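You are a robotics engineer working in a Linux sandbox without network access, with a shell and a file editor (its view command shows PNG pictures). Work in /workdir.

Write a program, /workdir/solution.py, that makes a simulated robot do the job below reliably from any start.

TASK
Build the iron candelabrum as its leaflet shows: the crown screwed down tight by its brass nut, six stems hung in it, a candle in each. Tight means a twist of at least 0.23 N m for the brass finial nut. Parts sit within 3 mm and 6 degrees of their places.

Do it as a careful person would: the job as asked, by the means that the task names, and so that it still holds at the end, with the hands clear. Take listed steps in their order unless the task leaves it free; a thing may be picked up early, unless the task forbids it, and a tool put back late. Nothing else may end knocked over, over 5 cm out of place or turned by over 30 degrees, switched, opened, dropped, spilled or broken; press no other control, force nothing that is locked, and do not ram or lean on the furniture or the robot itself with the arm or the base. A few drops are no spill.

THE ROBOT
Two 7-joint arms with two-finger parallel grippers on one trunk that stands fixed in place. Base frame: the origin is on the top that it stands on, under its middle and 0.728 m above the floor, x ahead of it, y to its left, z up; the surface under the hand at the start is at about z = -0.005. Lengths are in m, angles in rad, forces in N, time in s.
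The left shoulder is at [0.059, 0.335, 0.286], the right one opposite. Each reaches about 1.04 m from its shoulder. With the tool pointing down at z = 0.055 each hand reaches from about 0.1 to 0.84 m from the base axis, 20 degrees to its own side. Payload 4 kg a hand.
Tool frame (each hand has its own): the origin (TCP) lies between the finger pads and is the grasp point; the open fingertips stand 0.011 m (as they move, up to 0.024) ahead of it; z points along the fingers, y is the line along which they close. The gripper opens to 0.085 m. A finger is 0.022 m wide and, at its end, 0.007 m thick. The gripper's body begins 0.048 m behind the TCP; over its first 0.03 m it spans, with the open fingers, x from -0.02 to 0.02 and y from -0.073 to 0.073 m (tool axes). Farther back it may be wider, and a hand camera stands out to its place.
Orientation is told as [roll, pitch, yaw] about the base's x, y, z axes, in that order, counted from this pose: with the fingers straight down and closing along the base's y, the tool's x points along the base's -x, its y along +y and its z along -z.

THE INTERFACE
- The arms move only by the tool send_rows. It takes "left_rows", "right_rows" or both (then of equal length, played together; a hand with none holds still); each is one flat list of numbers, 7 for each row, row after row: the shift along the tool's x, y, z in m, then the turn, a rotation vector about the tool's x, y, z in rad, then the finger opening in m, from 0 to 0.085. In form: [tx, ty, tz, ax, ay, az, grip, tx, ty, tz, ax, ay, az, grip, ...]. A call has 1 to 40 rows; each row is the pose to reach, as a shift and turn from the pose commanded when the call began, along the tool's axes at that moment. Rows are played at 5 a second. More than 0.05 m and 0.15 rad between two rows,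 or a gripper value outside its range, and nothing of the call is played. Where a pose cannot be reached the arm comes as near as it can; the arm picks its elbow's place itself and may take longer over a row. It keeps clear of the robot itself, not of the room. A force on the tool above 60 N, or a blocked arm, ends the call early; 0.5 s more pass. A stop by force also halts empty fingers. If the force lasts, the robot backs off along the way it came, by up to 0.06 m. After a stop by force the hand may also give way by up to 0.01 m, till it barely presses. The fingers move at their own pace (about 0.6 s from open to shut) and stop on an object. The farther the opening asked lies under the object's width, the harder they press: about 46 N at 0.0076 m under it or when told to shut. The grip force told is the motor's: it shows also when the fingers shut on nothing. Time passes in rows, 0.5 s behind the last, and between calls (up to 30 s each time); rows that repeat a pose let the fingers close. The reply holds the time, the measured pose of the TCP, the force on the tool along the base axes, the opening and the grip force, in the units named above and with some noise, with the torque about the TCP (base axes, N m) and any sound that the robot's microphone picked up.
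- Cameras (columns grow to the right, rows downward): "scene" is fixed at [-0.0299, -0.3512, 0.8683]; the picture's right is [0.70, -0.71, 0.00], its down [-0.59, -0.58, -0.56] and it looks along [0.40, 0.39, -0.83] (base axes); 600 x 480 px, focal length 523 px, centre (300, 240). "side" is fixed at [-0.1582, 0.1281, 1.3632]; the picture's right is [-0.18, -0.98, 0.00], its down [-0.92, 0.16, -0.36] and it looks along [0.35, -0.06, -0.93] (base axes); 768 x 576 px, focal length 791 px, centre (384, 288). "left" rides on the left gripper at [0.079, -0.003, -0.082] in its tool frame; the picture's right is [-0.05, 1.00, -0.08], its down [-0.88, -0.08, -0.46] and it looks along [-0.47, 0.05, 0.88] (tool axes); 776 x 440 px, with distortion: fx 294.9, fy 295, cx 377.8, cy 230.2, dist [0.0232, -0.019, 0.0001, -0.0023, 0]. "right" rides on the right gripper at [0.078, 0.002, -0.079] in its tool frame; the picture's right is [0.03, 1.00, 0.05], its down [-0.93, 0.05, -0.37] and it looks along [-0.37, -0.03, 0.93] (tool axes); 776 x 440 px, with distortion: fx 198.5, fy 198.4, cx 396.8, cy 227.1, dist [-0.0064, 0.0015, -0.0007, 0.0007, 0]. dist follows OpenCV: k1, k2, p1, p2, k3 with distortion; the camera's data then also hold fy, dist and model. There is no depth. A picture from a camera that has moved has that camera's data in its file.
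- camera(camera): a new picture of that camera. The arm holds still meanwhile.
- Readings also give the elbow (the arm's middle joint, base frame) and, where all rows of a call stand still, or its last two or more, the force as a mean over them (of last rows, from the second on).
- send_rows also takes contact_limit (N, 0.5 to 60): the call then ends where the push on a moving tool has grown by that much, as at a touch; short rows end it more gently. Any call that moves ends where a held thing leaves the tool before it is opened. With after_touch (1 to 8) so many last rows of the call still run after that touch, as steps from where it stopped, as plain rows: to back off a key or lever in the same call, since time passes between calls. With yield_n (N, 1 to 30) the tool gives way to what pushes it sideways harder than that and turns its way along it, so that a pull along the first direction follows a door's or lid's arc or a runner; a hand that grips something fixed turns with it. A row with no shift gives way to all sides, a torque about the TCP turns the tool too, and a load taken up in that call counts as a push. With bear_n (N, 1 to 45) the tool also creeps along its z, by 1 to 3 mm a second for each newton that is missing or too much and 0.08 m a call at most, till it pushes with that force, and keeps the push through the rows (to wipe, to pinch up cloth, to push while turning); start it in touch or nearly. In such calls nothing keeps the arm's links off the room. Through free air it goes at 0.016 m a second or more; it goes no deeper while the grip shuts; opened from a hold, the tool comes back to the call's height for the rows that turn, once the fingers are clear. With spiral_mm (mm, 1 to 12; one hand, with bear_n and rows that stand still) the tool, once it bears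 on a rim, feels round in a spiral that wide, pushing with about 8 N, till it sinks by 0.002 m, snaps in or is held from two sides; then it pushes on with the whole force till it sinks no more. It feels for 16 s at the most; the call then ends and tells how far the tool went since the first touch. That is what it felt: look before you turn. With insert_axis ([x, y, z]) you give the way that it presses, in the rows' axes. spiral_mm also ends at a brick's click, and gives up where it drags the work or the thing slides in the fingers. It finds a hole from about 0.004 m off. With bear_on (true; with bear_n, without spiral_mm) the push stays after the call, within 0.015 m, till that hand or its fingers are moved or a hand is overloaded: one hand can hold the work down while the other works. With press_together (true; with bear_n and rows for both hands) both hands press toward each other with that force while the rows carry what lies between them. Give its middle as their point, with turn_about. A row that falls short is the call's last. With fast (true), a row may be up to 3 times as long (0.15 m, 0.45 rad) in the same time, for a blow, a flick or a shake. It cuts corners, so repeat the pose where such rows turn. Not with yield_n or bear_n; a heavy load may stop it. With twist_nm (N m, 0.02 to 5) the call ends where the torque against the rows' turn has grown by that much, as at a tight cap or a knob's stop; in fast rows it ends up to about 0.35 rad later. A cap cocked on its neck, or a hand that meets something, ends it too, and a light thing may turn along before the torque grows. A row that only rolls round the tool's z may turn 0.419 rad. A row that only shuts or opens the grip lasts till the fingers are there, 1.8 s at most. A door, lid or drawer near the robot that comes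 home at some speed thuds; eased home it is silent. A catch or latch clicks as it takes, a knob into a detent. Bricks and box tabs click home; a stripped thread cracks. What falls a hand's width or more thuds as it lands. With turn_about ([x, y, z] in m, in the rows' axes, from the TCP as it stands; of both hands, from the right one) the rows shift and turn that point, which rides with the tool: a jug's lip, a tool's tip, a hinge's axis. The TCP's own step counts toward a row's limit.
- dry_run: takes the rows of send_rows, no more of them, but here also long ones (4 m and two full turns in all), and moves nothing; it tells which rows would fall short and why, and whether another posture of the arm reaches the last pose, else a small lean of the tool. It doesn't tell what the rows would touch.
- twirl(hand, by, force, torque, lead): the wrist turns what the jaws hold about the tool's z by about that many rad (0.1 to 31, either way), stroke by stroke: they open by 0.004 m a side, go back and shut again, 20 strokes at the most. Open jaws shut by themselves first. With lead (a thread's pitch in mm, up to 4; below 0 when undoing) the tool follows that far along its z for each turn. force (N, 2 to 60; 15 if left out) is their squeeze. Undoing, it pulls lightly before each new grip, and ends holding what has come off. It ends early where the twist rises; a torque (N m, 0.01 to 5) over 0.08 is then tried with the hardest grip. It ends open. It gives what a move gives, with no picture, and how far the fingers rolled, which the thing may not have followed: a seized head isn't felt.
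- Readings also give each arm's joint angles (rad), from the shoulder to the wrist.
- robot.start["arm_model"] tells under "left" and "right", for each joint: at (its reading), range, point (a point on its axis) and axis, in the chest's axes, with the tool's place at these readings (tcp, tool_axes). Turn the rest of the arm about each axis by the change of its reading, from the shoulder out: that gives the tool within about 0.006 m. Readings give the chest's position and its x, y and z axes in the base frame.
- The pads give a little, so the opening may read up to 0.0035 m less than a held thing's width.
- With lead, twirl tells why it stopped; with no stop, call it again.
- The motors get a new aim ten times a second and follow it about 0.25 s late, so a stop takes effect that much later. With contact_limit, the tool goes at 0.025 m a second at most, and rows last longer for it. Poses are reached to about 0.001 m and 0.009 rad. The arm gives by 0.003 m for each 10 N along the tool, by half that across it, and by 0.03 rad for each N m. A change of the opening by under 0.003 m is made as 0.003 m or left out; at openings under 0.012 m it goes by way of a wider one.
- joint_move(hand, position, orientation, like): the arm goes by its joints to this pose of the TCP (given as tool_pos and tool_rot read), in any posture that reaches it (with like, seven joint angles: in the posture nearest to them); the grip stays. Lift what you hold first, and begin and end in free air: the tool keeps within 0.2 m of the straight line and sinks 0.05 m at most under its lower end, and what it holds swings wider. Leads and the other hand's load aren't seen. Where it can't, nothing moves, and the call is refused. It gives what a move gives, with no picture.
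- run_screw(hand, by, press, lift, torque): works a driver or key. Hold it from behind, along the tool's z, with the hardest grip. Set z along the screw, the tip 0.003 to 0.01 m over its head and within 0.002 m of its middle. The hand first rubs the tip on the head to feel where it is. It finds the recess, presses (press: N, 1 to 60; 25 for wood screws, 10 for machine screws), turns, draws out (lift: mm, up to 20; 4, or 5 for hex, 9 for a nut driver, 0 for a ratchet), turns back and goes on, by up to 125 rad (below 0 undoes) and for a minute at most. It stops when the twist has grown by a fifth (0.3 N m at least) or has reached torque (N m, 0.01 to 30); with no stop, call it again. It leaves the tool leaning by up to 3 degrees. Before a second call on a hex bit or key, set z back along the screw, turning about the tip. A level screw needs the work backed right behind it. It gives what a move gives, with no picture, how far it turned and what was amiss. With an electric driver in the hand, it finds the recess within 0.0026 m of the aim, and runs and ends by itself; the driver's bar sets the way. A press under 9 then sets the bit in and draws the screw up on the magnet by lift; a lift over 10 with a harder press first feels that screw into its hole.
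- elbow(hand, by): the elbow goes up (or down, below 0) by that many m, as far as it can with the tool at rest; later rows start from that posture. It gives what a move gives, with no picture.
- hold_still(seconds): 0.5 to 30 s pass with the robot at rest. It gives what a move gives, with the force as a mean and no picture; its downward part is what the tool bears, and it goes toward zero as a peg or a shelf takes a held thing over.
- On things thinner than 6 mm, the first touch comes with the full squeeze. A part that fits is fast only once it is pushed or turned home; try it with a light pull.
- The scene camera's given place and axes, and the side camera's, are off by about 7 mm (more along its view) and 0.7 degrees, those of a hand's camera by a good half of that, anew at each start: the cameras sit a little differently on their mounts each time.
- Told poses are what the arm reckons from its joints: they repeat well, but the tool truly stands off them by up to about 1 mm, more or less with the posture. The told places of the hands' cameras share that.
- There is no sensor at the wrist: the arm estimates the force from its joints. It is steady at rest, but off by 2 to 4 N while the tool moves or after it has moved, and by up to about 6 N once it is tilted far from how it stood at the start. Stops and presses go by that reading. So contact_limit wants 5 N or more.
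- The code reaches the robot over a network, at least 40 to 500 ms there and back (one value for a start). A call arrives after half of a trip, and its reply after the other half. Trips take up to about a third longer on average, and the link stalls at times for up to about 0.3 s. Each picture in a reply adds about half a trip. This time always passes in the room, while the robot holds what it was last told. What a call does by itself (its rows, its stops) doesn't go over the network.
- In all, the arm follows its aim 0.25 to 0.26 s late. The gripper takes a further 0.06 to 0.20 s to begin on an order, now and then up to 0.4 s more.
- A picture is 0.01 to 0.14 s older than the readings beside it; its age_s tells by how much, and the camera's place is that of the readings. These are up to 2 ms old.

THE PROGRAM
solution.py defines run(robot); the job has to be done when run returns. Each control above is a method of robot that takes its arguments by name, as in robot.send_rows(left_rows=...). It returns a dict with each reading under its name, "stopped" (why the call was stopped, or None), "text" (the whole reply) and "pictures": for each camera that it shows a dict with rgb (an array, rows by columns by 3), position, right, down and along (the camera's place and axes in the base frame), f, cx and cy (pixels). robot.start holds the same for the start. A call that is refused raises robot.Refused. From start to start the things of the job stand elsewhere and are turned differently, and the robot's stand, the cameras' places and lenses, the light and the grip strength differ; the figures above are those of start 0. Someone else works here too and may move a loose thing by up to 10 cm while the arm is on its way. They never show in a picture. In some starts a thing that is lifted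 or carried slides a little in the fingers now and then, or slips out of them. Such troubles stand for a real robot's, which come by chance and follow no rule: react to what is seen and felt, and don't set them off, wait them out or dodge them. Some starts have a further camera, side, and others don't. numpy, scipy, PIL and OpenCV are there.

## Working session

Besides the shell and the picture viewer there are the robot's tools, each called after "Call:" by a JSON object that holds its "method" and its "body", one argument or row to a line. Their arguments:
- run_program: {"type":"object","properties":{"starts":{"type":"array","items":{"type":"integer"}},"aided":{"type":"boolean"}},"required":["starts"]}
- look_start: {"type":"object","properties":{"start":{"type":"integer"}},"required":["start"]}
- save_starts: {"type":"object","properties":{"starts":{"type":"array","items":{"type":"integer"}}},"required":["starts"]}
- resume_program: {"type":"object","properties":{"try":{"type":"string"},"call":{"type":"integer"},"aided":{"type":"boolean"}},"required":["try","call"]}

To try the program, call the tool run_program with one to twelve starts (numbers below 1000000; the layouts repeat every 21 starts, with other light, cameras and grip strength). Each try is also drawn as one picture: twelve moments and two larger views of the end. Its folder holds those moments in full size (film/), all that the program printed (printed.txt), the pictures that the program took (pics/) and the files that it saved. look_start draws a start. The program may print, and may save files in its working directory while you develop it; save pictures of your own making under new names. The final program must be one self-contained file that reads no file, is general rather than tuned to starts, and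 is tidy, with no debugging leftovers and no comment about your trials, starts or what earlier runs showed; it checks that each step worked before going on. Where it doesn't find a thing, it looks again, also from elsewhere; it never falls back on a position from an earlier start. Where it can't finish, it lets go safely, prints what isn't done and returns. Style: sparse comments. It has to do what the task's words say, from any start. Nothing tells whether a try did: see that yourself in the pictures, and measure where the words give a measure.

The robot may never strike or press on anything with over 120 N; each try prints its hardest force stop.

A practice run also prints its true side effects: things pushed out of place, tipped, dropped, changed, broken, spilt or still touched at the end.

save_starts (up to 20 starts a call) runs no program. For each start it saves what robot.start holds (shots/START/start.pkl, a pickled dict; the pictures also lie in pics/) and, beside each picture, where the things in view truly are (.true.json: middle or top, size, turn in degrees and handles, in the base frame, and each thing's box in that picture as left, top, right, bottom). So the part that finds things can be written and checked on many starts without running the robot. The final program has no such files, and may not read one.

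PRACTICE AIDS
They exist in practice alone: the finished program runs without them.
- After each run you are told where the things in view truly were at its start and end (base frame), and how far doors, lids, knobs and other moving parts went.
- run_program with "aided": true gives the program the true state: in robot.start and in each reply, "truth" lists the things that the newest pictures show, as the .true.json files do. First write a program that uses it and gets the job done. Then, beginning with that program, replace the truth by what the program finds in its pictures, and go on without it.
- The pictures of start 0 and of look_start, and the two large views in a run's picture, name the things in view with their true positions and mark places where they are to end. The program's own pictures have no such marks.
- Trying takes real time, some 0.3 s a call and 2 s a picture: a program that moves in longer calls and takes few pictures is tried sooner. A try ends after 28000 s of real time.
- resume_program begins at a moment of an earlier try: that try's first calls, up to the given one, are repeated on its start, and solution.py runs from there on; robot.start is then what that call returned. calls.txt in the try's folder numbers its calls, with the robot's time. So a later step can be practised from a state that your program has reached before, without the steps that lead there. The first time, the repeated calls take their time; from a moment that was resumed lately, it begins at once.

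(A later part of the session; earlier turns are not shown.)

```bash
cd /workdir && cat src/60_arm.py src/70_plan.py
```

```text
# ---------------------------------------------------------------- the arms

class Trouble(Exception):
    """A step did not go as it should."""


class NoWay(Trouble):
    """A move could not be planned; nothing has changed."""


class Askew(Trouble):
    """The part in the hand may not sit as believed."""


class Arm:
    def __init__(self, robot, name):
        start = robot.start
        self.robot, self.name, self.side = robot, name, 1 if name == 'left' else -1
        self.chain = Chain(start['arm_model'][name], pose(np.array(start['chest axes']).T, start['chest position']))
        shoulder = self.chain.shoulder
        self.column = np.vstack([beads(shoulder * (1, 1, 0), shoulder - EZ * 0.09, 0.05), beads(shoulder - EZ * 0.05, shoulder, 0.065)])
        self.load, self.empty_width = None, 0
        self.way_out = []
        self.read(start)
        self.grip = min(self.width, WIDE)
        self.mount = Mount()
        self.lens = inverse(self.T) @ View(start['pictures'][name], self.mount).told

    def read(self, reply):
        self.T = from_readings(reply[self.name + '_tool_pos'], reply[self.name + '_tool_rot'])
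        self.q, self.force = (np.array(reply[self.name + key], float) for key in ('_joint angles', '_ft_force'))
        self.width = reply[self.name + '_gripper_width']
        self.reply = reply
        if self.load and (self.width < self.empty_width or 'left the tool' in (reply.get('stopped') or '')):
            name, self.load = self.load.shape.name, None
            raise Trouble(f'the {name} slipped out of the {self.name} hand')
        return reply.get('stopped')

    @property
    def held(self):
        return self.load.moved(self.T @ self.load.T)

    def hold(self, thing):
        self.load = thing.moved(inverse(self.T) @ thing.T)
        self.empty_width = self.grip + min(0.4 * (self.width - self.grip), 0.002)

    def hand(self):
        return hand_with(self.width, self.load)

    def links(self):
        return arm_balls(self.chain.forward(self.q)[1])

    def rows(self, poses):
        steps = inverse(self.T) @ np.array(poses)
        rows = np.c_[steps[:, :3, 3], rotvec(steps[:, :3, :3]), np.full(len(steps), self.grip)]
        return {self.name + '_rows': rows.ravel().tolist()}

    def line(self, T, pace=0.03, rest=1, **options):
        """Moves the tool straight to T, by pace metres a row. Returns why it was stopped, or None."""
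        distance, angle = apart(self.T, T)
        count = min(int(max(distance / pace, angle / 0.12)) + 1, 40 - rest)
        poses = [between(self.T, T, (k + 1) / count) for k in range(count)] + [T] * rest
        return self.read(self.robot.send_rows(**self.rows(poses), **options))

    def glide(self, T, pace=0.03, within=0.005, **options):
        """Moves straight to T through free air."""
        for _ in range(3):
            stopped = self.line(T, pace, **options)
            off = apart(self.T, T)[0]
            if stopped or off > 0.012:
                raise Trouble(f'the {self.name} hand did not get through: {stopped or "out of reach"}')
            if off < within:
                return

    def fingers(self, opening, rest=1):
        self.grip = float(np.clip(opening, 0, WIDE))
        return self.line(self.T, rest=rest)

    def jump(self, q):
        T = self.chain.forward(q)[0]
        try:
            stopped = self.read(self.robot.joint_move(hand=self.name, position=T[:3, 3].tolist(), orientation=as_angles(T),
                                                      like=q.tolist()))
        except self.robot.Refused as refusal:
            if abs(q - self.q).max() < 0.3:
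                raise NoWay(f'the {self.name} arm cannot get there: {refusal}')
            self.jump((self.q + q) / 2)
            return self.jump(q)
        if stopped:
            raise Trouble(f'the {self.name} arm did not get there: {stopped}')


def hand_with(opening, load=None):
    balls = hand_balls(round(min(opening, WIDE), 3))
    return balls if load is None else np.vstack([balls, load.balls()])


class Obstacles:
    """Clouds of equal balls, planes given as (normal into the plane, distance), and the table, which fingertips may skim."""
    AMPLE = 0.03

    def __init__(self, clouds, planes, table):
        self.trees = [(spatial.cKDTree(points, balanced_tree=False), radius) for points, radius in clouds if len(points)]
        self.planes, self.table = planes, table

    def room(self, balls):
        """The least gap that each set of balls leaves; the thicker a ball, the wider a berth it is given."""
        centres, radii = balls[..., :3], 1.25 * balls[..., 3]
        gap = np.min([np.ones(radii.shape)] + [distance - centres @ normal for normal, distance in self.planes], axis=0)
        for some in (radii < 0.02, radii >= 0.02):
            for tree, radius in self.trees if some.any() else ():
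                nearest = tree.query(centres[some], distance_upper_bound=radii[some].max() + radius + self.AMPLE)[0]
                gap[some] = np.minimum(gap[some], nearest - radius)
        above = centres[..., 2] - self.table - radii
        return np.minimum(np.minimum(gap - radii, np.where(radii < 0.006, 15 * above - 0.005, above)).min(axis=-1), self.AMPLE)


def self_gap(hand, links):
    """The gap between a hand and its own upper arm."""
    hand, upper = hand[..., ::3, None, :], links[..., None, :7, :]
    return (norm(hand[..., :3] - upper[..., :3]) - hand[..., 3] - upper[..., 3]).min(axis=(-1, -2)) - 0.02


def along_route(route, step):
    return np.vstack([np.linspace(a, b, int(norm((b - a) * JOINT_REACH) / step) + 2) for a, b in zip(route, route[1:])])


JOINT_REACH = np.array([0.7, 0.7, 0.5, 0.55, 0.35, 0.4, 0.15])
# Shoulder and elbow angles that keep the hand high and near its own base.
TUCKS = (-0.05, 1.25), (-0.35, 1.5)


def plan_route(arm, goal, obstacles, hazard, rng):
    """Postures through which the arm gets to the goal posture: the best way through a graph whose legs are tried as needed."""
    chain, hand = arm.chain, arm.hand()
    # A load may swing in the fingers.
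    sway = arm.load.balls()[::4] if arm.load else np.zeros((1, 4))
    sway[:, 3] = 0.3 * norm(sway[:, :3])

    def gaps_and_tolls(postures):
        tools, places, _ = chain.forward(postures)
        balls, links = placed(tools, hand), arm_balls(places)
        both = np.concatenate([balls, links], 1)
        gaps = np.minimum(obstacles.room(both), self_gap(balls, links))
        near, swinging = obstacles.AMPLE - gaps, obstacles.AMPLE - obstacles.room(placed(tools, sway))
        return gaps, 2000 * near ** 2 + 500 * swinging ** 2 + hazard(both)

    def toll(leg):
        for step in (0.15, 0.025):
            gaps, tolls = gaps_and_tolls(along_route(leg, step))
            if gaps.min() < least:
                return np.inf
        return tolls.mean() * norm((leg[1] - leg[0]) * JOINT_REACH) / step

    def length(a, b):
        return abs(a - b).max(axis=-1) + 0.3 * abs(a - b) @ JOINT_REACH + 0.3

    ends = np.array([arm.q, goal])
    least = min(0.002, gaps_and_tolls(ends)[0].min() - 0.001)
    best, route = length(*ends) + toll(ends), ends
    if best < length(*ends) + 1:
        return route
    raised = [chain.solve(shifted(chain.forward(q)[0], EZ * by), q) for q in np.linspace(*ends, 3) for by in (0.06, 0.14, 0.24, 0.36)]
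    raised += [np.array([q[0], shoulder, 0, elbow, *q[4:]]) for q in np.linspace(*ends, 5) for shoulder, elbow in TUCKS]
    raised = np.array([*ends] + [q for q in raised if q is not None and chain.margin(q).min() > 0.03])
    a, b = raised[rng.integers(len(raised), size=(2, 500))]
    mixed = a + rng.uniform(size=a.shape) * (b - a) + rng.normal(size=a.shape) * rng.uniform(0.1, 0.7, (len(a), 1))
    gaps, tolls = gaps_and_tolls(mixed)
    order = np.argsort(8 * tolls + length(mixed, arm.q) + length(mixed, goal) + rng.uniform(0, 2, len(mixed)))
    nodes = np.vstack([raised, mixed[order][(gaps > 0.012)[order] & (chain.margin(mixed).min(axis=1) > 0.1)[order]][:45]])
    costs, tried = length(nodes[:, None], nodes), set()
    for _ in range(700):
        totals, before = csgraph.dijkstra(costs, indices=0, return_predecessors=True)
        if totals[1] >= best - 0.5 - 0.02 * len(tried):
            break
        way = [1]
        while way[0]:
            way.insert(0, before[way[0]])
        for i, j in set(zip(way, way[1:])) - tried:
            tried |= {(i, j), (j, i)}
            costs[i, j] = costs[j, i] = costs[i, j] + toll(nodes[[i, j]])
        if costs[way[:-1], way[1:]].sum() < best:
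            best, route = costs[way[:-1], way[1:]].sum(), nodes[way]
    if best == np.inf:
        raise NoWay(f'no free way for the {arm.name} arm')
    return route


def waypoints(route, step):
    return np.vstack([np.linspace(a, b, int(abs(b - a).max() / step) + 2)[1:] for a, b in zip(route, route[1:])])[:-1]


# ---------------------------------------------------------------- reaching

class Reach:
    """Where one arm can go while the other stays as it is, or rests."""

    def __init__(self, arm, bench, body, without=()):
        self.arm, self.bench = arm, bench
        clouds = [(bench.solid(without), 0)] + [(body[body[:, 3] == r, :3], r) for r in np.unique(body[:, 3])]
        self.obstacles = Obstacles(clouds, [(bench.wall[0], bench.wall[1] - 0.01)] if bench.wall else [], bench.table)
        self.room = self.obstacles.room

    def postures(self, T):
        """The postures for a tool pose in which the arm is clear, and how awkward each is."""
        chain = self.arm.chain
        q = chain.postures(T)
        if not len(q):
            return q, np.zeros(0)
        _, places, axes = chain.forward(q)
        links, margin = arm_balls(places), chain.margin(q)
        gap = np.minimum(self.room(links), self_gap(placed(T, hand_balls(WIDE)), links))
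        cost = (30 * (Obstacles.AMPLE - gap) + 12 * np.sum(np.maximum(0.45 - margin, 0) ** 2, 1) + 1.5 * abs(axes[:, 3, 2])
                + 8 * np.sum(np.maximum(0.6 - abs(q[:, [3, 5]]), 0) ** 2, 1) + 0.4 * abs(q[:, 2]) + 0.15 * abs(q[:, 4])
                + self.bench.hazard(links))
        good = (gap > 0) & (margin.min(axis=1) > 0.08)
        return q[good], cost[good]

    def through(self, tools):
        """First and last postures with which the arm can run straight through these tool poses, and their costs."""
        first, cost = self.postures(tools[0])
        last = first
        for T in tools[1:]:
            following, more = self.postures(T) if len(first) else (first, cost)
            if not len(following):
                return following, following, more
            steps = abs(last[:, None] - following).max(axis=2)
            good, nearest = steps.min(axis=1) < 0.75, steps.argmin(axis=1)
            first, last, cost = first[good], following[nearest[good]], np.maximum(cost, more[nearest])[good]
        return first, last, cost


def travel_cost(a, b):
    step = abs(a - b)
    return 0.25 * step.max(axis=-1) + 0.2 * step @ JOINT_REACH


def lean(T):
    return np.arccos(np.clip(-T[..., 2, 2], -1, 1))
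```

```bash
cd /workdir && cat src/80_look.py src/82_stock.py src/43_stereo.py
```

```text
# ---------------------------------------------------------------- moving about and looking

class Explorer:
    # Tool places (x, y to the hand's own side), yaw and forward pitch in degrees.
    NEAR_STOPS = (0.28, 0.20, 0, 22), (0.24, 0.30, 15, 20), (0.20, 0.22, 0, -15), (0.27, 0.15, 35, 0)
    FAR_STOPS = (0.38, 0.16, 100, -10), (0.44, 0.27, 180, -5), (0.40, 0.40, 180, -25), (0.32, 0.52, 210, -15)

    def __init__(self, robot):
        self.robot, self.bench, self.rng = robot, Bench(), np.random.default_rng(0)
        self.arms = [Arm(robot, 'left'), Arm(robot, 'right')]
        self.rest = {}

    def other(self, arm):
        return self.arms[arm is self.arms[0]]

    def empty_arms(self):
        return [arm for arm in self.arms if not arm.load]

    def body(self, arm, resting=False):
        """The rest of the robot as balls."""
        other = self.other(arm)
        T, places, _ = other.chain.forward(self.rest[other] if resting and self.in_the_way(other) else other.q)
        hand = [beads((0, 0, -0.03), (0, 0, -0.31), 0.065), beads((0.06, 0, -0.1), (0.05, 0, -0.16), 0.05)]
        if other.load:
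            hand.append(np.pad(voxels(other.load.points(), 0.03), ((0, 0), (0, 1)), constant_values=0.025))
        return np.vstack([MAST_BALLS, arm.column, other.column, arm_balls(places), placed(T, np.vstack(hand))])

    def reach(self, arm, without=(), resting=True):
        return Reach(arm, self.bench, self.body(arm, resting), without)

    def in_the_way(self, arm):
        """Whether this arm goes to rest before the other travels."""
        return arm in self.rest and not (arm.load or arm.way_out) and abs(arm.q - self.rest[arm]).max() > 0.3

    def travel(self, arm, T, q):
        """Takes the tool to T in a posture like q."""
        if self.in_the_way(self.other(arm)):
            self.retire(self.other(arm))
        exact = arm.chain.solve(T, q)
        self.go(arm, q if exact is None else exact)

    def retire(self, arm):
        self.go(arm, self.rest[arm])

    def go(self, arm, goal):
        """Goes in short steps, since a long joint move takes a way of its own; plans anew if the arm picks another posture."""
        obstacles = self.reach(arm, resting=False).obstacles
        for _ in range(4):
            for q in waypoints(plan_route(arm, goal, obstacles, self.bench.hazard, self.rng), 0.55 if arm.load else 1.0):
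                arm.jump(q)
                if abs(arm.q - q).max() > 0.8:
                    break
            else:
                return arm.jump(goal)
        raise NoWay(f'the {arm.name} arm does not keep to its way')

    def snap(self, arm, close=True):
        """A picture; in a close one, no part of the robot but the fingers comes before the work."""
        picture = self.robot.camera(camera=arm.name)['pictures'][arm.name]
        return View(picture, arm.mount, arm.T, arm.width, () if close else np.vstack([self.body(arm), arm.links()]))

    def choices(self, arm, tools, costs):
        """For each free tool pose the best way to stand there: cost, arm, pose and posture."""
        reach, balls = self.reach(arm), placed(np.array(tools), arm.hand())
        gaps = reach.room(balls)
        costs = costs + 40 * (Obstacles.AMPLE - gaps) + 3 * self.bench.hazard(balls) + 2 * self.in_the_way(self.other(arm))
        found = []
        for k in np.argsort(costs):
            q, awkward = reach.postures(tools[k]) if gaps[k] > 0.015 and costs[k] < 25 and len(found) < 40 else ((), ())
            if len(q):
                total = costs[k] + awkward + travel_cost(arm.q, q)
                found.append((total.min(), arm, tools[k], q[total.argmin()]))
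        return found

    def snap_from(self, choices, close=False):
        for _, arm, T, q in sorted(choices, key=lambda choice: choice[0])[:3]:
            try:
                self.travel(arm, T, q)
                return [self.snap(arm, close)]
            except NoWay as trouble:
                print(trouble)
        return []

    def look(self, target, azimuth, slant, distance, close=False):
        """A picture of the target from about this side, slant from the vertical and distance, if there is one."""
        choices = []
        for arm in self.empty_arms():
            lens = arm.lens @ pose(rot(EX * 0.2))
            tools, costs = [], []
            for turn, share, more in itertools.product((0, -0.5, 0.5), (1, 0.6, 0.2), (0, 0.06, 0.14)):
                out = np.sin(slant * share) * heading(azimuth + turn) + np.cos(slant * share) * EZ
                for roll in np.arange(8) * np.pi / 4:
                    tools.append(along_axis(-out, target + out * (distance + more)) @ pose(rot(EZ * roll)) @ inverse(lens))
                    costs.append(2 * abs(turn) + 4 * (1 - share) + 20 * more + 0.5 * lean(tools[-1]) ** 2)
            choices += self.choices(arm, tools, np.array(costs))
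        return self.snap_from(choices, close)

    def look_round(self, target, slant, distance, count=5):
        first = self.rng.uniform(0, 2 * np.pi)
        return [view for k in range(count) for view in self.look(target, first + 2 * np.pi * k / count, slant, distance)]

    def tour(self, stops):
        views = []
        for (x, y, yaw, pitch), arm in itertools.product(stops, self.empty_arms()):
            place = np.array([x, y * arm.side, TALLEST + 0.06])
            if self.bench.wall:
                normal, distance = self.bench.wall
                place -= normal * max(0, place @ normal - distance + 0.18)
            ways = list(itertools.product((0, -20, 20, -40, 40), (1, 0.5, 0)))
            tools = [tool_down(place, np.radians(yaw + turn) * arm.side) @ pose(rot(-EY * np.radians(pitch * share))) for turn, share in ways]
            views += self.snap_from(self.choices(arm, tools, np.array([abs(turn) / 30 + 4 * (1 - share) for turn, share in ways])))
        return views

    def choose_rest(self, arm):
        angles = np.radians([100, 125, 150, 75]) * arm.side
        tools = [tool_down(arm.chain.shoulder + 0.27 * heading(a) + 0.17 * EZ, a + np.pi) for a in angles]
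        return min(self.choices(arm, tools, 2.0 * np.arange(len(tools))), key=lambda choice: choice[0])[3]


# ---------------------------------------------------------------- keeping track of the things

class Surveyor(Explorer):
    surveyed = False

    def missing(self):
        held = [arm.load.shape for arm in self.arms if arm.load]
        return [shape for shape, count in COUNTS.items() if len(self.bench.all(shape)) + held.count(shape) < count]

    def confirm(self, thing, views, lift=0.0007, least=FAINT):
        """Whether the views show a known thing; if so its pose is corrected."""
        bench, shape = self.bench, thing.shape
        flat = shape in OUTLINES or (shape is NUT and thing.axis[2] > 0.98)
        shift = 0.0012 if shape in HOLES and bench.socket(thing) else 0.003
        free = slack(shift, lift, 0 if flat else 0.025, 0.03 if shape in OUTLINES else 0.07)
        others = bench.things + [arm.held for arm in self.arms if arm.load]
        found = fit(thing, views, free, others)
        if shape is CROWN:
            # Its rings fit however it is turned.
            least, others = max(least, FAIR), neighbours(thing, others)
            fits = [fit(thing.moved(thing.T @ pose(rot(EZ * yaw))), views, free, others) for yaw in np.arange(-5, 6) * 0.1 if found.match < SURE]
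            found = max([found] + fits, key=lambda found: found.match)
        if found.match > least:
            bench.correct(thing, found if shape is not FOOT else found.moved(pose(thing.T[:3, :3], found.at(0))))
            thing.match = found.match
        return found.match > least

    def candidates(self, shape, views):
        bench = self.bench
        area = bench.extent(0.3) if self.surveyed else AREA
        yield from in_places(bench.empty_places(shape), views, bench.things)
        if shape is CANDLE:
            yield from leaning([hole for hole in bench.empty_places(shape) if bench.socket(hole).shape is STRIP], views, bench.things)
        if shape is FOOT and self.surveyed and CROWN in self.missing():
            crown = find_big(CROWN, views, *area, bench.table + COLLAR_TOP * bench.size, [bench.size])
            yield crown and Thing(FOOT, pose(p=crown.at(-COLLAR_TOP)), bench.size, crown.match)
        if shape in OUTLINES:
            yield find_big(shape, views, *area, bench.table, [bench.size] if bench.things else np.arange(0.88, 1.13, 0.03))
        elif bench.things:
            yield from Search(shape, views, bench, self.rng).finds(*bench.extent(0.3))

    def proof_for(self, thing):
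        """The match that a find needs: more where it lies away from the kit, among other things."""
        astray = np.clip(self.bench.beyond(thing.points()).min() - 0.08, 0, 0.1) if self.surveyed else 0
        return SURE if thing.shape in (FOOT, CROWN) else FAIR + astray

    def find(self, shapes, views):
        """Adds the missing things that the views show. Returns places that deserve a closer look."""
        hints = []
        for shape in shapes:
            doubtful = []
            for thing in self.candidates(shape, views) if shape in self.missing() else ():
                if thing and thing.match > self.proof_for(thing):
                    self.bench.add(thing)
                    self.bench.size = thing.size
                elif thing:
                    doubtful.append(thing)
                if shape not in self.missing():
                    break
            else:
                hints += [thing.at(0.03) for thing in sorted(doubtful, key=lambda thing: -thing.match)[:1] if thing.match > FAINT]
        return hints

    def take_stock(self, views):
        """Gives up the things that the views show to be gone. Returns whether there were any."""
        bench, count = self.bench, len(self.bench.things)
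        for thing in [thing for shape in COUNTS for thing in bench.all(shape)]:
            near = [view for view in views if norm(thing.at(0.05) - view.eye) < 0.42 and in_sight(thing, view, bench.things) > 0.5]
            if thing in bench.things and len(near) > 1 and not self.confirm(thing, best_views(thing, near, bench.things), 0.0015):
                bench.lose(thing)
        return len(bench.things) < count

    def other_looks(self):
        for shape in (FOOT, RACK, STRIP):
            for thing in self.bench.all(shape):
                yield self.look_round(thing.at(0.02), 0.9, 0.3)
        yield self.tour(self.NEAR_STOPS + self.FAR_STOPS)

    def find_missing(self, views):
        looks, tried = self.other_looks(), []
        while True:
            hints = [hint for hint in self.find(COUNTS, views) if all(norm(hint - old) > 0.05 for old in tried)]
            if not self.missing():
                return
            if hints and len(tried) < 3:
                tried.append(hints[0])
                more = self.look_round(hints[0], 0.5, 0.26, 4)
            elif (more := next(looks, None)) is None:
                return
            views = more if self.take_stock(more) and self.surveyed else views + more

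    def review(self, place):
        """Looks round a place where something was not as expected."""
        for arm in self.empty_arms():
            if arm.grip < WIDE:
                arm.fingers(WIDE)
        views = self.look_round(np.r_[place[:2], self.bench.table + 0.04], 0.55, 0.33)
        self.take_stock(views)
        self.find_missing(views)

    def look_round_rack(self):
        views = []
        for rack, k in itertools.product(self.bench.all(RACK), range(6)):
            side = rack.T[:3, :3] @ heading(k * np.pi / 3)
            views += self.look(rack.at(0.03) + 0.08 * side, np.arctan2(side[1], side[0]), 0.3, 0.32)
        return views

    def measure(self, views):
        """Takes the table's height and the kit's size from the big things."""
        bench = self.bench
        fits = [fit(thing, best_views(thing, views, bench.things, 7), slack(0.002, 0.002, 0, 0.01, 0.01), bench.things) for thing in bench.things]
        bench.table, bench.size = np.mean([(thing.T[2, 3], thing.size) for thing in fits], axis=0)
        bench.things = [Thing(thing.shape, shifted(thing.T, EZ * (bench.table - thing.T[2, 3])), bench.size) for thing in fits]
        for arm in self.arms:
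            arm.mount.iron = tone_of(bench.all(FOOT), [view for view in views if view.mount is arm.mount])

    def survey(self):
        """Calibrates the cameras, charts the bench and finds the kit on it."""
        bench = self.bench
        for arm in self.arms:
            arm.grip = WIDE
            arm.line(shifted(arm.T, EZ * (TALLEST + 0.05 - arm.T[2, 3])))
        views = self.tour(self.NEAR_STOPS)
        calibrate(views)
        bench.wall = wall_plane(surfaces([Depth(a, b) for a, b in stereo_pairs(views, 1)]))
        views += self.tour(self.FAR_STOPS)
        calibrate(views)
        bench.chart([Depth(a, b) for a, b in stereo_pairs(views)])
        bench.table = table_height(bench.surface)
        self.rest = {arm: self.choose_rest(arm) for arm in self.arms}
        for hint in self.find(OUTLINES, views):
            views += self.look_round(hint, 0.4, 0.36, 3)
        self.find(OUTLINES, views)
        if not bench.the(FOOT):
            raise Trouble('the foot was not found')
        bases = [arm.chain.shoulder for arm in self.arms]
        bench.fence(bases)
        close = self.look_round_rack()
        views += close
        calibrate(views)
        self.measure(views)
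        bench.chart([Depth(a, b) for a, b in stereo_pairs(views) if b in close])
        self.find_missing(views)
        bench.fence(bases)
        bench.sift()
        self.surveyed = True


# ---------------------------------------------------------------- depth from pairs of pictures

def stereo_pairs(views, each=2):
    def fitness(a, b):
        base, ahead = b.eye - a.eye, unit(a.ahead + b.ahead)
        return (abs(np.log(norm(base) / 0.1 + 1e-9)) + 2 * angle_of(a.ahead, b.ahead) + 2 * abs(unit(base) @ ahead)
                + 0.3 * (a.mount is not b.mount))

    order = [sorted((j for j in range(len(views)) if j != i), key=lambda j: fitness(views[i], views[j])) for i in range(len(views))]
    return [(views[i], views[j]) for i, j in sorted({(min(i, j), max(i, j)) for i, row in enumerate(order) for j in row[:each]})]


class Depth:
    """The depths that two views give, as seen from the first."""
    F, HALF = 190, 270

    def __init__(self, a, b):
        base = b.eye - a.eye
        x = unit(base)
        y = unit(np.cross(a.ahead + b.ahead, x))
        self.T = pose(np.stack([x, y, np.cross(x, y)], 1), a.eye)
        span = int(np.clip(self.F * norm(base) / 0.14 // 16 + 1, 3, 14)) * 16
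        columns, rows = np.meshgrid(np.arange(-self.HALF - span, self.HALF), np.arange(-self.HALF, self.HALF))
        rays = np.stack([columns, rows, np.full_like(rows, self.F)], -1).astype(np.float32) / self.F
        images, masks = [], []
        for view in (a, b):
            pixels = view.project(view.eye + rays[1::3, 1::3] @ self.T[:3, :3].T).astype(np.float32)
            pixels = cv2.warpAffine(pixels, np.array([[3.0, 0, 1], [0, 3, 1]]), rays.shape[1::-1], borderMode=cv2.BORDER_REPLICATE)
            tone = np.log(cv2.remap(view.smooth().mean(axis=2), pixels, None, cv2.INTER_LINEAR) + 8)
            mask = cv2.remap(view.open, pixels, None, cv2.INTER_NEAREST).astype(np.float32)
            detail = mask * (tone - cv2.blur(tone * mask, (21, 21)) / (cv2.blur(mask, (21, 21)) + 1e-3))
            images.append(np.clip(128 + 40 * detail / np.sqrt(cv2.blur(detail ** 2, (15, 15)) + 0.02 ** 2), 0, 255).astype(np.uint8))
            masks.append(cv2.erode(mask, np.ones((7, 7))) > 0)
        matcher = cv2.StereoSGBM_create(0, span, 5, P1=600, P2=4000, disp12MaxDiff=1, preFilterCap=63, uniquenessRatio=15,
                                        speckleWindowSize=120, speckleRange=1)
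        shift = matcher.compute(*images) / 16
        partner = np.take_along_axis(masks[1], np.clip(np.arange(shift.shape[1]) - shift.astype(int), 0, shift.shape[1] - 1), 1)
        good = masks[0] & partner & (shift > self.F * norm(base) / 1.5)
        self.depth = np.where(good, self.F * norm(base) / np.maximum(shift, 1), 0)[:, span:].astype(np.float32)
        thin = np.s_[::2, ::2]
        self.points = carry(self.T, (rays[:, span:] * self.depth[..., None])[thin][good[:, span:][thin]]).astype(np.float32)

    def beyond(self, points):
        """How far behind each point it saw a surface, in tolerances (NaN where it saw none), and that surface."""
        local = carry(inverse(self.T), points)
        z = np.maximum(local[:, 2], 1e-3)
        seen = sample(self.depth, np.clip(local[:, :2] / z[:, None], -9, 9) * self.F + self.HALF, cv2.INTER_NEAREST)
        return np.where(seen > 0, (seen - z) / (0.004 + 0.02 * z), np.nan), carry(self.T, local * (seen / z)[:, None])


def poll(depths, points):
    """How many depth maps show a surface at each point, how many see through it, and the mean of those surfaces."""
    agree, deny, total = np.zeros(len(points)), np.zeros(len(points)), np.zeros_like(points)
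    for depth in depths:
        miss, there = depth.beyond(points)
        agree += abs(miss) < 1
        deny += miss > 1.5
        total += there * (abs(miss) < 1)[:, None]
    return agree, deny, total / np.maximum(agree, 1)[:, None]


def surfaces(depths):
    points = voxels(np.vstack([d.points[(d.points[:, 2] > -0.04) & (norm(d.points - 0.3 * EX) < 1)] for d in depths]), 0.007)
    agree, deny, points = poll(depths, points)
    return voxels(points[(agree >= 2) & (agree > deny)], 0.007)


def table_height(points):
    heights, level = points[norm(points - 0.3 * EX) < 0.35, 2], -0.005
    for width in (0.01, 0.005, 0.003, 0.003, 0.003):
        level = np.average(heights, weights=np.exp(-0.5 * ((heights - level) / width) ** 2) + 1e-12)
    return level


def wall_plane(points):
    """The wall behind the bench as (normal toward it, distance), or None."""
    high = points[points[:, 2] > 0.04]
    normals, distances = heading(np.radians(np.arange(-70, 71))), np.arange(0.35, 1.2, 0.005)
    votes, everything = (np.array([np.histogram(some @ n, distances)[0] for n in normals], float) for some in (high, points[::4]))
    behind = np.roll(everything.sum(axis=1, keepdims=True) - everything.cumsum(axis=1), -6, axis=1)
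    score = 4 * ndimage.gaussian_filter1d(votes, 1.5, axis=1) - 2 * behind
    a, d = np.unravel_index(score.argmax(), score.shape)
    return (normals[a], distances[d]) if score[a, d] > 80 else None
```

```bash
cd /workdir && cat src/85_skills.py src/90_job.py
```

```text
# ---------------------------------------------------------------- handling the parts

# Well above the 0.23 N m that count as tight, since the arm only estimates the twist; lower if the pads slip.
FINAL_TORQUES = 0.38, 0.38, 0.38, 0.36, 0.33, 0.3, 0.3


class Fitter(Surveyor):
    def __init__(self, robot):
        super().__init__(robot)
        self.visit, self.failed = None, []
        self.tight = False

    def shunned(self, arm, tools):
        """The extra cost of tool poses like those at which something went wrong."""
        cost = np.zeros(len(tools))
        for visit in self.failed:
            alike = (norm(tools[:, :3, 3] - visit.tool[:3, 3]) < 0.03) & (np.sum(tools[:, :3, :3] * visit.tool[:3, :3], (1, 2)) > 2.7)
            cost += 4 * alike * (visit.arm is arm)
        return cost

    def expect(self, thing, views, least=FAINT):
        if not self.confirm(thing, views, least=least):
            self.bench.lose(thing)
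            raise Trouble(f'the {thing.shape.name} is not where it should be')

    def grasp(self, visit):
        """Closes the fingers on a thing and returns it as it sits between them."""
        arm, thing, self.visit = visit.arm, visit.site.thing, visit
        grip = inverse(thing.T) @ visit.tool
        arm.fingers(visit.opening)
        self.travel(arm, shifted(visit.tool, visit.empty), visit.first)
        arm.way_out, views = [arm.T], []
        for share in (0.45, 0):
            views.append(self.snap(arm))
            self.expect(thing, views, FAINT if share else 0.8 * thing.match)
            arm.glide(shifted(thing.T @ grip, visit.empty * share), 0.005, contact_limit=8)
        arm.fingers(visit.grip.width - 0.0045 if thing.shape is CANDLE else 0, 2)
        if not max(visit.grip.width - 0.0035, 0.0007) < arm.width < visit.grip.width + visit.grip.play + 0.0035:
            arm.fingers(visit.opening)
            raise Trouble(f'the fingers missed the {thing.shape.name}')
        off = (inverse(arm.T) @ thing.T @ grip)[:3, 3]
        return thing.moved(arm.T @ shifted(inverse(grip), off * (1, 0, 1)))

    def take(self, visit):
        arm, thing = visit.arm, self.grasp(visit)
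        arm.hold(thing)
        self.bench.things.remove(visit.site.thing)
        start = arm.T
        for shift in visit.loaded:
            if arm.line(shifted(start, shift), 0.005, contact_limit=15):
                arm.line(start, 0.005, contact_limit=25)
                self.let_go(arm, thing, visit)
                raise Trouble(f'the {thing.shape.name} is caught')
        arm.way_out = []

    def shove(self, visit):
        """Moves a thing a short way, just above the table."""
        arm, thing = visit.arm, visit.site.thing
        self.grasp(visit)
        start = arm.T
        for shift in visit.loaded:
            if arm.line(shifted(start, shift), 0.005, contact_limit=30 if thing.shape is FOOT else 12):
                break
        shift = (arm.T[:3, 3] - start[:3, 3]) * (1, 1, 0)
        arm.line(shifted(start, shift), 0.003)
        thing.T = shifted(thing.T, shift)
        self.let_go(arm, thing, visit)

    def check_load(self, arm):
        """Sees how the part sits in the hand now."""
        view, guess = self.snap(arm), arm.held
        fits = [fit_held(guess, view, self.bench.things, *give) for give in ((0.001, 0.0007), (0.002, 0.006), (0.007, 0.009))]
        best = int(np.argmax([found.match - 0.05 * k for k, found in enumerate(fits)]))
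        if fits[best].match > FAINT:
            arm.hold(fits[best])
        if best == 2 or 0 < fits[best].match < FAINT:
            raise Askew(f'the {guess.shape.name} has moved in the fingers')
        return view

    def inspect(self, arm):
        """Has the other hand look from both sides at the part that this one holds."""
        across, middle = arm.T[:3, 1] * np.sign(arm.T[:3, 1] @ (self.other(arm).chain.shoulder - arm.T[:3, 3])), arm.held.points().mean(axis=0)
        views = [view for turn in (-0.5, 0.5) for view in self.look(middle, np.arctan2(across[1], across[0]) + turn, 1.2, 0.24, close=True)]
        views.append(self.snap(arm))
        guesses = [(arm.held, give) for give in (0.003, 0.007, 0.014)]
        guesses += [(arm.held.moved(turned(arm.T, across * angle, carry(arm.T, EZ * 0.014))), 0.007) for angle in np.linspace(-1.1, 1.1, 12)]
        fits = [fit(guess, views, np.array([give, 0.0007, give, 0.02, 25 * give, 0.02, 0]), self.bench.things, arm.T[:3, :3], arm.T[:3, 3], 3)
                for guess, give in guesses]
        arm.hold(max(fits, key=lambda found: found.match - 0.1 * angle_of(found.axis, arm.held.axis)))
        return views

    def put(self, arm, goals):
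        """Puts the held part down at the best of the goals. Returns whether there was a way."""
        self.visit = visit = best_visit(self.reach(arm), goals, Grip(inverse(arm.load.T), arm.width), arm.q, False, self.shunned)
        if visit:
            self.travel(arm, shifted(visit.tool, visit.loaded[-1]), visit.first)
            arm.way_out = [arm.T]
            self.let_go(arm, self.insert(arm, visit.site) if visit.site.carrier else self.lay(arm, visit.site.thing), visit)
        return bool(visit)

    def let_go(self, arm, thing, visit):
        if thing not in self.bench.things:
            self.bench.add(thing)
        arm.load, arm.way_out = None, [shifted(arm.T, visit.empty)]
        arm.fingers(visit.opening, 2)
        arm.glide(arm.way_out[0], 0.012)
        arm.way_out = []
        self.expect(thing, [self.snap(arm)])

    @staticmethod
    def aim(arm, bottom, axis):
        """The tool pose that gives the held part this bottom and axis."""
        held = arm.held
        return shifted(turned(arm.T, swing(held.axis, axis), held.at(0)), bottom - held.at(0))

    def lay(self, arm, goal):
        self.check_load(arm)
        T = self.aim(arm, goal.at(0), goal.axis)
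        arm.glide(shifted(T, EZ * 0.025), 0.015)
        if not arm.line(shifted(T, -EZ * 0.008), 0.003, contact_limit=5) or arm.T[2, 3] > T[2, 3] + 0.008:
            raise Trouble(f'the {goal.shape.name} did not come to lie on the table')
        return arm.held.moved(shifted(T @ arm.load.T, (arm.T[:3, 3] - T[:3, 3]) * (1, 1, 0)))

    def insert(self, arm, site):
        """Lowers the held part into its seat by eye and by touch."""
        shape, carrier = site.thing.shape, site.carrier
        spot, entry = carry(inverse(carrier.T), site.thing.at(0)), ENTRY[shape] * carrier.size

        def above(height):
            return self.aim(arm, carry(carrier.T, spot + EZ * entry) + EZ * (height - entry), EZ)

        def off():
            return arm.held.at(0) - carry(carrier.T, spot)

        def press(force, rows, **options):
            arm.line(arm.T, rest=rows, bear_n=force, insert_axis=(-arm.T[2, :3]).tolist(), **options)

        for gap, within in ((0.011, 0.003), (0.006, 0.0008)):
            view = self.check_load(arm)
            if in_sight(carrier, view, self.bench.things + [arm.held]) > (0.3 if carrier.shape is CROWN else 0.05):
                self.expect(carrier, [view])
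            arm.glide(above(entry + gap), 0.005, within, contact_limit=7)
        touched = arm.line(above(-0.006), 0.004 if shape is STEM else 0.002, contact_limit=6)
        if touched and off()[2] > 0.5 * entry:
            press(6, 2, spiral_mm=3.5)
        for force in (6, 12, 20):
            if norm(off()[:2]) < 0.006 and (-0.004 if force == 6 and shape is CANDLE else 0.002) < off()[2] < 0.7 * entry:
                press(force, int(8 + off()[2] / 0.003))
        if norm(off()[:2]) > 0.006 or not -0.0048 < off()[2] < min(0.6 * entry, 0.005):
            arm.way_out.insert(0, shifted(arm.T, EZ * (arm.way_out[0][2, 3] - arm.T[2, 3])))
            raise Askew(f'the {shape.name} did not find its seat')
        return arm.held.moved(pose((above(0) @ arm.load.T)[:3, :3], carry(carrier.T, spot)))

    def twirl(self, arm, by, torque):
        """Turns the nut on. Returns whether the twist rose to the torque."""
        stopped = arm.read(self.robot.twirl(hand=arm.name, by=by, force=20, lead=1000 * PITCH, torque=torque))
        arm.grip = min(arm.width, WIDE)
        if stopped and 'twist' not in stopped:
            raise Trouble(f'the nut could not be turned: {stopped}')
        return bool(stopped)

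    def steady(self, crown, arm):
        """Has the other hand hold the crown by an eye, clear of this hand as it rolls."""
        helper = self.other(arm)
        sweep = placed(arm.T @ np.array([pose(rot(EZ * k * np.pi / 8)) for k in range(16)]), CAMERA_BALLS).reshape(-1, 4)
        reach, site = Reach(helper, self.bench, np.vstack([self.body(helper), sweep]), [crown]), Site(crown, [(0, [EZ * 0.001])])
        visits = [best_visit(reach, [site], grip, helper.q, True, self.shunned) for grip in eye_grips(crown.size)]
        visit = min(filter(None, visits), key=lambda visit: visit.cost, default=None)
        if visit:
            self.grasp(visit)
        return visit

    def run_down(self, arm, travel):
        start = arm.T[:3, 3]
        for turns in range(2, 13, 2):
            if self.twirl(arm, 4 * np.pi, 0.13):
                return
            arm.line(pose(arm.T[:3, :3], start - EZ * min(turns * PITCH, travel)))
        raise Trouble('the nut does not go down')

    def is_down(self, nut, crown, view):
        low, high = (fit(nut.moved(pose(p=crown.at(HUB_TOP + gap))), [view], slack(0.0006)).match for gap in (0, NUT_TRAVEL))
        return low > high

    def tighten(self, visit):
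        """Screws the nut down till the twist has twice been reached with the foot standing still."""
        arm, nut, crown = visit.arm, visit.site.thing, visit.site.carrier
        self.grasp(visit)
        lowest = arm.T[2, 3] - max((nut.at(0) - crown.at(HUB_TOP))[2], 0)
        hold, reached, slipped, proofs = None, False, False, 0
        for torque in FINAL_TORQUES:
            if not (reached or slipped):
                self.run_down(arm, arm.T[2, 3] - lowest)
                nut.T = pose(p=crown.at(HUB_TOP))
            arm.line(shifted(arm.T, EZ * (lowest - arm.T[2, 3])))
            self.expect(crown, [self.snap(arm)])
            before, reached = crown.T, self.twirl(arm, 0.55, torque)
            self.expect(crown, [self.snap(arm)])
            slipped = apart(before, crown.T)[1] > (0.07 if hold else 0.03)
            proofs += reached and not slipped
            if proofs == 2:
                break
            if slipped and not hold:
                hold = self.steady(crown, arm)
        if hold:
            self.let_go(hold.arm, crown, hold)
        self.visit = visit
        self.let_go(arm, nut, visit)
        if not self.is_down(nut, crown, self.snap(arm)):
            nut.T = pose(p=crown.at(HUB_TOP + NUT_TRAVEL))
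            raise Trouble('the nut is not down')
        if not proofs:
            raise Trouble('the nut did not come tight')
        self.tight = True


# ---------------------------------------------------------------- the job

CROWN_YAWS = np.arange(6) * np.pi / 18
PATIENCE = 24


class Builder(Fitter):
    def __init__(self, robot):
        super().__init__(robot)
        self.trunk = np.vstack([MAST_BALLS] + [arm.column for arm in self.arms])
        self.foot_place = self.crown_place = np.zeros(3)
        self.seat_tries = self.detours = 0

    def crown_and_stems(self, centre, yaw):
        size = self.bench.size
        crown = Thing(CROWN, pose(rot(EZ * yaw), centre + EZ * COLLAR_TOP * size), size)
        return [crown] + [Thing(STEM, crown.T @ pose(p=spot * size), size) for spot in SEATS[STEM][1]]

    def crowding(self, reach, centre, yaw):
        """How little room the candelabrum, and a hand over each of its eyes, would have there."""
        parts = self.crown_and_stems(centre, yaw)
        hands = np.array([beads(stem.at(STEM_SEAT + 0.1), stem.at(STEM_SEAT + 0.3), 0.05) for stem in parts[1:]])
        gap = reach.room(np.vstack([part.balls() for part in parts]))
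        covered = sum(max(0.155 * thing.size - norm((thing.at(0) - centre)[:2]), 0) for shape in HOLES for thing in self.bench.all(shape) if thing.axis[2] > 0.9)
        return 1500 * max(0.008 - gap, 0) + 60 * np.maximum(0.01 - reach.room(hands), 0).sum() + 150 * covered

    def room_round(self, foot):
        return Reach(self.arms[0], self.bench, self.trunk, [foot, self.bench.the(CROWN)])

    def better_place(self, foot):
        """A small shift of the foot, if the candelabrum would not fit where it stands."""
        reach = self.room_round(foot)

        def cost(shift):
            return min(self.crowding(reach, foot.at(0) + shift, yaw) for yaw in CROWN_YAWS) + 40 * norm(shift)

        staying = cost(np.zeros(3))
        shifts = [length * way for length in (0.025, 0.042) for way in heading(np.arange(12) * np.pi / 6)] if staying > 3 else []
        shifts = [shift for shift in shifts if reach.room(foot.moved(shifted(foot.T, shift + EZ * 0.004)).balls()) > 0.008]
        shift = min(shifts, key=cost, default=np.zeros(3))
        return shift if cost(shift) < staying - 2 else None

    def nudge(self, thing, sites, grips):
        """Shoves a thing along the way of one of its sites. Returns whether a hand could."""
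        visit = self.easiest([self.reach(arm, [thing]) for arm in self.arms], sites, grips)[1]
        if visit:
            self.shove(visit)
        return bool(visit)

    def shift_foot(self, shift):
        foot = self.bench.the(FOOT)
        self.nudge(foot, [Site(foot, [(0, [EZ * 0.012, EZ * 0.012 + shift])])], grips_for(FOOT, foot.size))
        self.foot_place = foot.at(0)
        return True

    def drag_out(self, thing):
        self.detours += 1
        room = Reach(self.arms[0], self.bench, self.trunk, [thing]).room
        return self.nudge(thing, ways_out(thing, self.bench), odd_grips(thing, room, self.rng))

    def goals(self, shape):
        bench = self.bench
        seats = [seat for seat, _ in bench.free_seats(shape)]
        if shape is CROWN and seats:
            foot = bench.the(FOOT)
            reach = self.room_round(foot)
            return [site_of(seats[0].moved(pose(rot(EZ * yaw), seats[0].at(0))), bench, self.crowding(reach, foot.at(0), yaw)) for yaw in CROWN_YAWS]
        sites = [site_of(seat, bench) for seat in seats]
        if shape is STEM and any(stem.axis[2] < 0.9 for stem in bench.loose(STEM)):
            # Eyes that a tilted hand can reach are kept for the stems that lie.
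            reach = Reach(self.arms[0], bench, self.trunk, bench.assembly())
            for site in sites:
                cup = site.thing.at(CUP_TOP)
                out = unit((cup - site.carrier.at(0)) * (1, 1, 0)) + 0.3 * EZ
                spans = [norm(cup + 0.3 * out - arm.chain.shoulder) for arm in self.arms]
                site.cost = 2 * (reach.room(beads(cup + 0.1 * out, cup + 0.3 * out, 0.045)) > 0) * (1 + 0.5 * (min(spans) > 0.28))
        return sites

    def free_spots(self, thing):
        bench, foot = self.bench, self.foot_place
        spots = Grid((*(foot[:2] - 0.5), bench.table), (*(foot[:2] + 0.5), bench.table), 0.025).points.reshape(-1, 3)
        taken = np.vstack([bench.solid([thing]), foot + 1.1 * EYES]
                          + [base * (1, 1, 0) + 0.6 * EYES for base in (EZ, *(arm.chain.shoulder for arm in self.arms))])
        room = spatial.cKDTree(taken[:, :2]).query(spots[:, :2])[0]
        top = spatial.cKDTree(bench.surface[abs(bench.surface[:, 2] - bench.table) < 0.007])
        solid = np.mean(top.query(spots[:, None] + np.vstack([0.3 * EYES, 0.8 * EYES]))[0] < 0.015, axis=1)
        solid[norm(spots - self.crown_place) < 0.1] = 1
        worth = np.minimum(room, 0.14) + 0.15 * solid - 0.12 * norm(spots - foot) - 0.12 * norm(spots - 0.33 * EX)
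        worth -= 1.5 * np.maximum(bench.beyond(spots) + 0.04, 0)
        worth -= room < (0.13 if thing.shape is CROWN else 0.06)
        chosen = []
        for _ in range(4):
            chosen.append(spots[worth.argmax()])
            worth[norm(spots - chosen[-1]) < 0.07] -= 0.5
        return chosen

    def parking(self, thing):
        """Free places on the table, with poses from which the thing is easy to take."""
        shape, sites = thing.shape, []
        rise = 0.2495 * (shape is STEM)
        lying = np.sqrt(1 - rise ** 2) * heading(np.arange(8) * np.pi / 4) + rise * EZ
        axes = [*lying] * (shape is not CROWN) + [EZ] * (shape is not STEM)
        reaches = [self.reach(arm, [thing]) for arm in self.arms]
        for (rank, spot), axis in itertools.product(enumerate(self.free_spots(thing)), axes):
            goal = thing.moved(along_axis(axis, spot - axis * shape.points[:, 2].mean()))
            site = Site(goal.moved(shifted(goal.T, EZ * (self.bench.table - goal.points()[:, 2].min()))), [(0, [EZ * 0.06])])
            standing = axis[2] == 1
            grips = [grip for grip in grips_for(shape, thing.size) if abs(lean(grip.tool) - (0 if standing else np.pi / 4)) < 0.1]
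            site.cost = min(self.easiest(reaches, [site], grips)[0], 20) + 0.3 * rank + (not standing) * (8 if shape is CANDLE else 1)
            sites.append(site)
        return sorted(sites, key=lambda site: site.cost)[:16]

    def easiest(self, reaches, sites, grips):
        """The cheapest way to take a thing from one of these sites: the cost and the visit."""
        least, best = np.inf, None
        for grip, reach in itertools.product(grips, reaches):
            if visit := best_visit(reach, sites, grip, self.rest[reach.arm], True, self.shunned, least - grip.cost):
                least, best = visit.cost + grip.cost, visit
        return least, best

    def plan(self, thing, goals, firm=True):
        grips = [grip for grip in grips_for(thing.shape, thing.size) if grip.firm or not firm]
        return best_transfer([self.reach(arm, [thing]) for arm in self.arms], site_of(thing, self.bench), goals, grips, self.shunned)

    def move(self, visit, goals):
        if visit:
            to_seat = bool(goals[0].carrier)
            self.seat_tries, self.detours = 3 * to_seat, 0 if to_seat else self.detours + 1
            self.take(visit)
            self.put(visit.arm, goals)
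        return bool(visit)

    def park(self, thing):
        goals = self.parking(thing)
        return self.move(self.plan(thing, goals, firm=False)[1], goals)

    def mount(self, shape):
        """Brings one more part of this shape to its seat, or nearer to it. Returns whether there was a way."""
        bench, goals = self.bench, self.goals(shape)
        loose = sorted(bench.loose(shape), key=lambda thing: (thing.axis[2] < 0.9, bool(bench.socket(thing)), norm(thing.at(0) - self.foot_place)))
        options, floor = [], min(goal.cost for goal in goals)
        for thing in loose:
            cost, visit = self.plan(thing, goals)
            options.append((cost - floor, visit, goals))
            if cost - floor < 7:
                break
        for thing in loose if min(option[0] for option in options) > 10 and self.detours < 5 else ():
            parking = self.parking(thing)
            cost, visit = self.plan(thing, parking, firm=False)
            options.append((cost + 3 + 5 * self.detours, visit, parking))
        return (self.move(*min(options, key=lambda option: option[0])[1:])
                or any(self.drag_out(thing) for thing in loose if abs(thing.axis[2]) < 0.7 and self.detours < 8))

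    def shut_in(self):
        """The loose parts that would be much harder to take once the crown and the stems are up."""
        bench, found = self.bench, []
        crown = min(self.goals(CROWN), key=lambda site: site.cost).thing
        parts = self.crown_and_stems(crown.at(-COLLAR_TOP), np.arctan2(crown.T[1, 0], crown.T[0, 0]))
        for thing in bench.things:
            if thing.shape in PROBES and norm(thing.points()[:, :2] - crown.at(0)[:2]).min() < 0.18:
                later = copy.copy(bench)
                later.things = bench.things + (parts[:1] if thing.shape is NUT or (thing.shape is STEM and thing.axis[2] > 0.9) else parts)
                now, then = (self.easiest([Reach(arm, state, self.body(arm, True), [thing]) for arm in self.arms], [site_of(thing, state)],
                                          grips_for(thing.shape, thing.size))[0] for state in (bench, later))
                if then > now + 4:
                    found.append(thing)
        return found

    def chores(self):
        """What has to be done before the crown goes on."""
        foot = self.bench.the(FOOT)
        if norm(foot.at(0) - self.foot_place) > 0.015:
            shift = self.better_place(foot)
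            if shift is not None:
                return [functools.partial(self.shift_foot, shift)]
            self.foot_place = foot.at(0)
        return [functools.partial(self.park, thing) for thing in self.shut_in() if self.detours < 4]

    def screw_down(self):
        nut = self.bench.the(NUT)
        # The wrist needs room to roll: neither close to its shoulder nor far from it.
        for arm in sorted(self.arms, key=lambda arm: abs(norm((nut.at(0) - arm.chain.shoulder)[:2]) - 0.44)):
            visit = best_visit(self.reach(arm, [nut]), [site_of(nut, self.bench)], grips_for(NUT, nut.size)[0], arm.q, True, self.shunned)
            if visit:
                self.tighten(visit)
                return True
        return False

    def unload(self, arm):
        """Seats the part that is still in the hand or, failing that, puts it on the table."""
        shape = arm.load.shape
        self.seat_tries -= 1
        ready = self.seat_tries >= 0 and self.bench.the(FOOT) and not (shape is CROWN and self.chores())
        if not (ready and self.put(arm, self.goals(shape)) or self.put(arm, self.parking(arm.held))):
            raise NoWay(f'no place for the {shape.name}')
        return True

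    def step(self):
        """Does the next thing that the leaflet asks for. Returns False when nothing more can be done."""
        bench = self.bench
        for arm in self.arms:
            if arm.load:
                return self.unload(arm)
        if bench.free_seats(CROWN) and any(chore() for chore in self.chores()):
            return True
        for shape in SEATS:
            if bench.free_seats(shape) and bench.loose(shape) and self.mount(shape):
                return True
            if shape is NUT and not self.tight:
                return bool(bench.mounted(NUT)) and self.screw_down()
        return False

    def back_off(self):
        for arm in self.arms:
            if arm.way_out and not arm.load and arm.grip < arm.width - 0.002:
                arm.fingers(arm.width + 0.012)
            while arm.way_out:
                arm.line(arm.way_out.pop(0), 0.01)

    def recover(self, trouble):
        """Backs off, and looks at whatever the trouble has put in doubt."""
        self.back_off()
        if self.visit and self.visit not in self.failed:
            self.failed.append(self.visit)
        if isinstance(trouble, Askew):
            views = self.inspect(self.visit.arm)
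            if self.take_stock(views):
                self.find_missing(views)
        elif not isinstance(trouble, NoWay):
            self.review(self.visit.arm.T[:3, 3] if self.visit else self.foot_place)

    def undone(self):
        short = [f'{COUNTS[shape] - len(self.bench.mounted(shape))} x {shape.name} not in place' for shape in SEATS
                 if len(self.bench.mounted(shape)) < COUNTS[shape]]
        return short + ['the nut is not tight'] * (not self.tight)

    def work(self):
        pending, troubles, checked = None, 0, False
        while troubles < PATIENCE:
            try:
                if pending:
                    self.recover(pending)
                    pending = None
                if self.step():
                    self.visit, checked = None, False
                elif checked:
                    return
                else:
                    self.review(self.foot_place)
                    checked = True
            except Trouble as trouble:
                print(trouble)
                pending, troubles = trouble, troubles + 1

    def withdraw(self):
        """Puts whatever is still held on the table and takes the hands clear."""
        for arm in self.arms * 4:
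            try:
                self.back_off()
                if arm.load:
                    self.put(arm, self.parking(arm.held))
                if self.in_the_way(arm):
                    self.retire(arm)
            except (Trouble, self.robot.Refused) as trouble:
                print(trouble)
                self.failed += [self.visit] * bool(self.visit)

    def build(self):
        try:
            self.survey()
            for crown in self.bench.all(CROWN):
                self.crown_place = crown.at(0)
            self.work()
        except (Trouble, self.robot.Refused) as trouble:
            print(trouble)
        self.withdraw()


def run(robot):
    builder = Builder(robot)
    builder.build()
    print('Not done: ' + '; '.join(builder.undone()) if builder.undone() else 'The candelabrum is built.')
```

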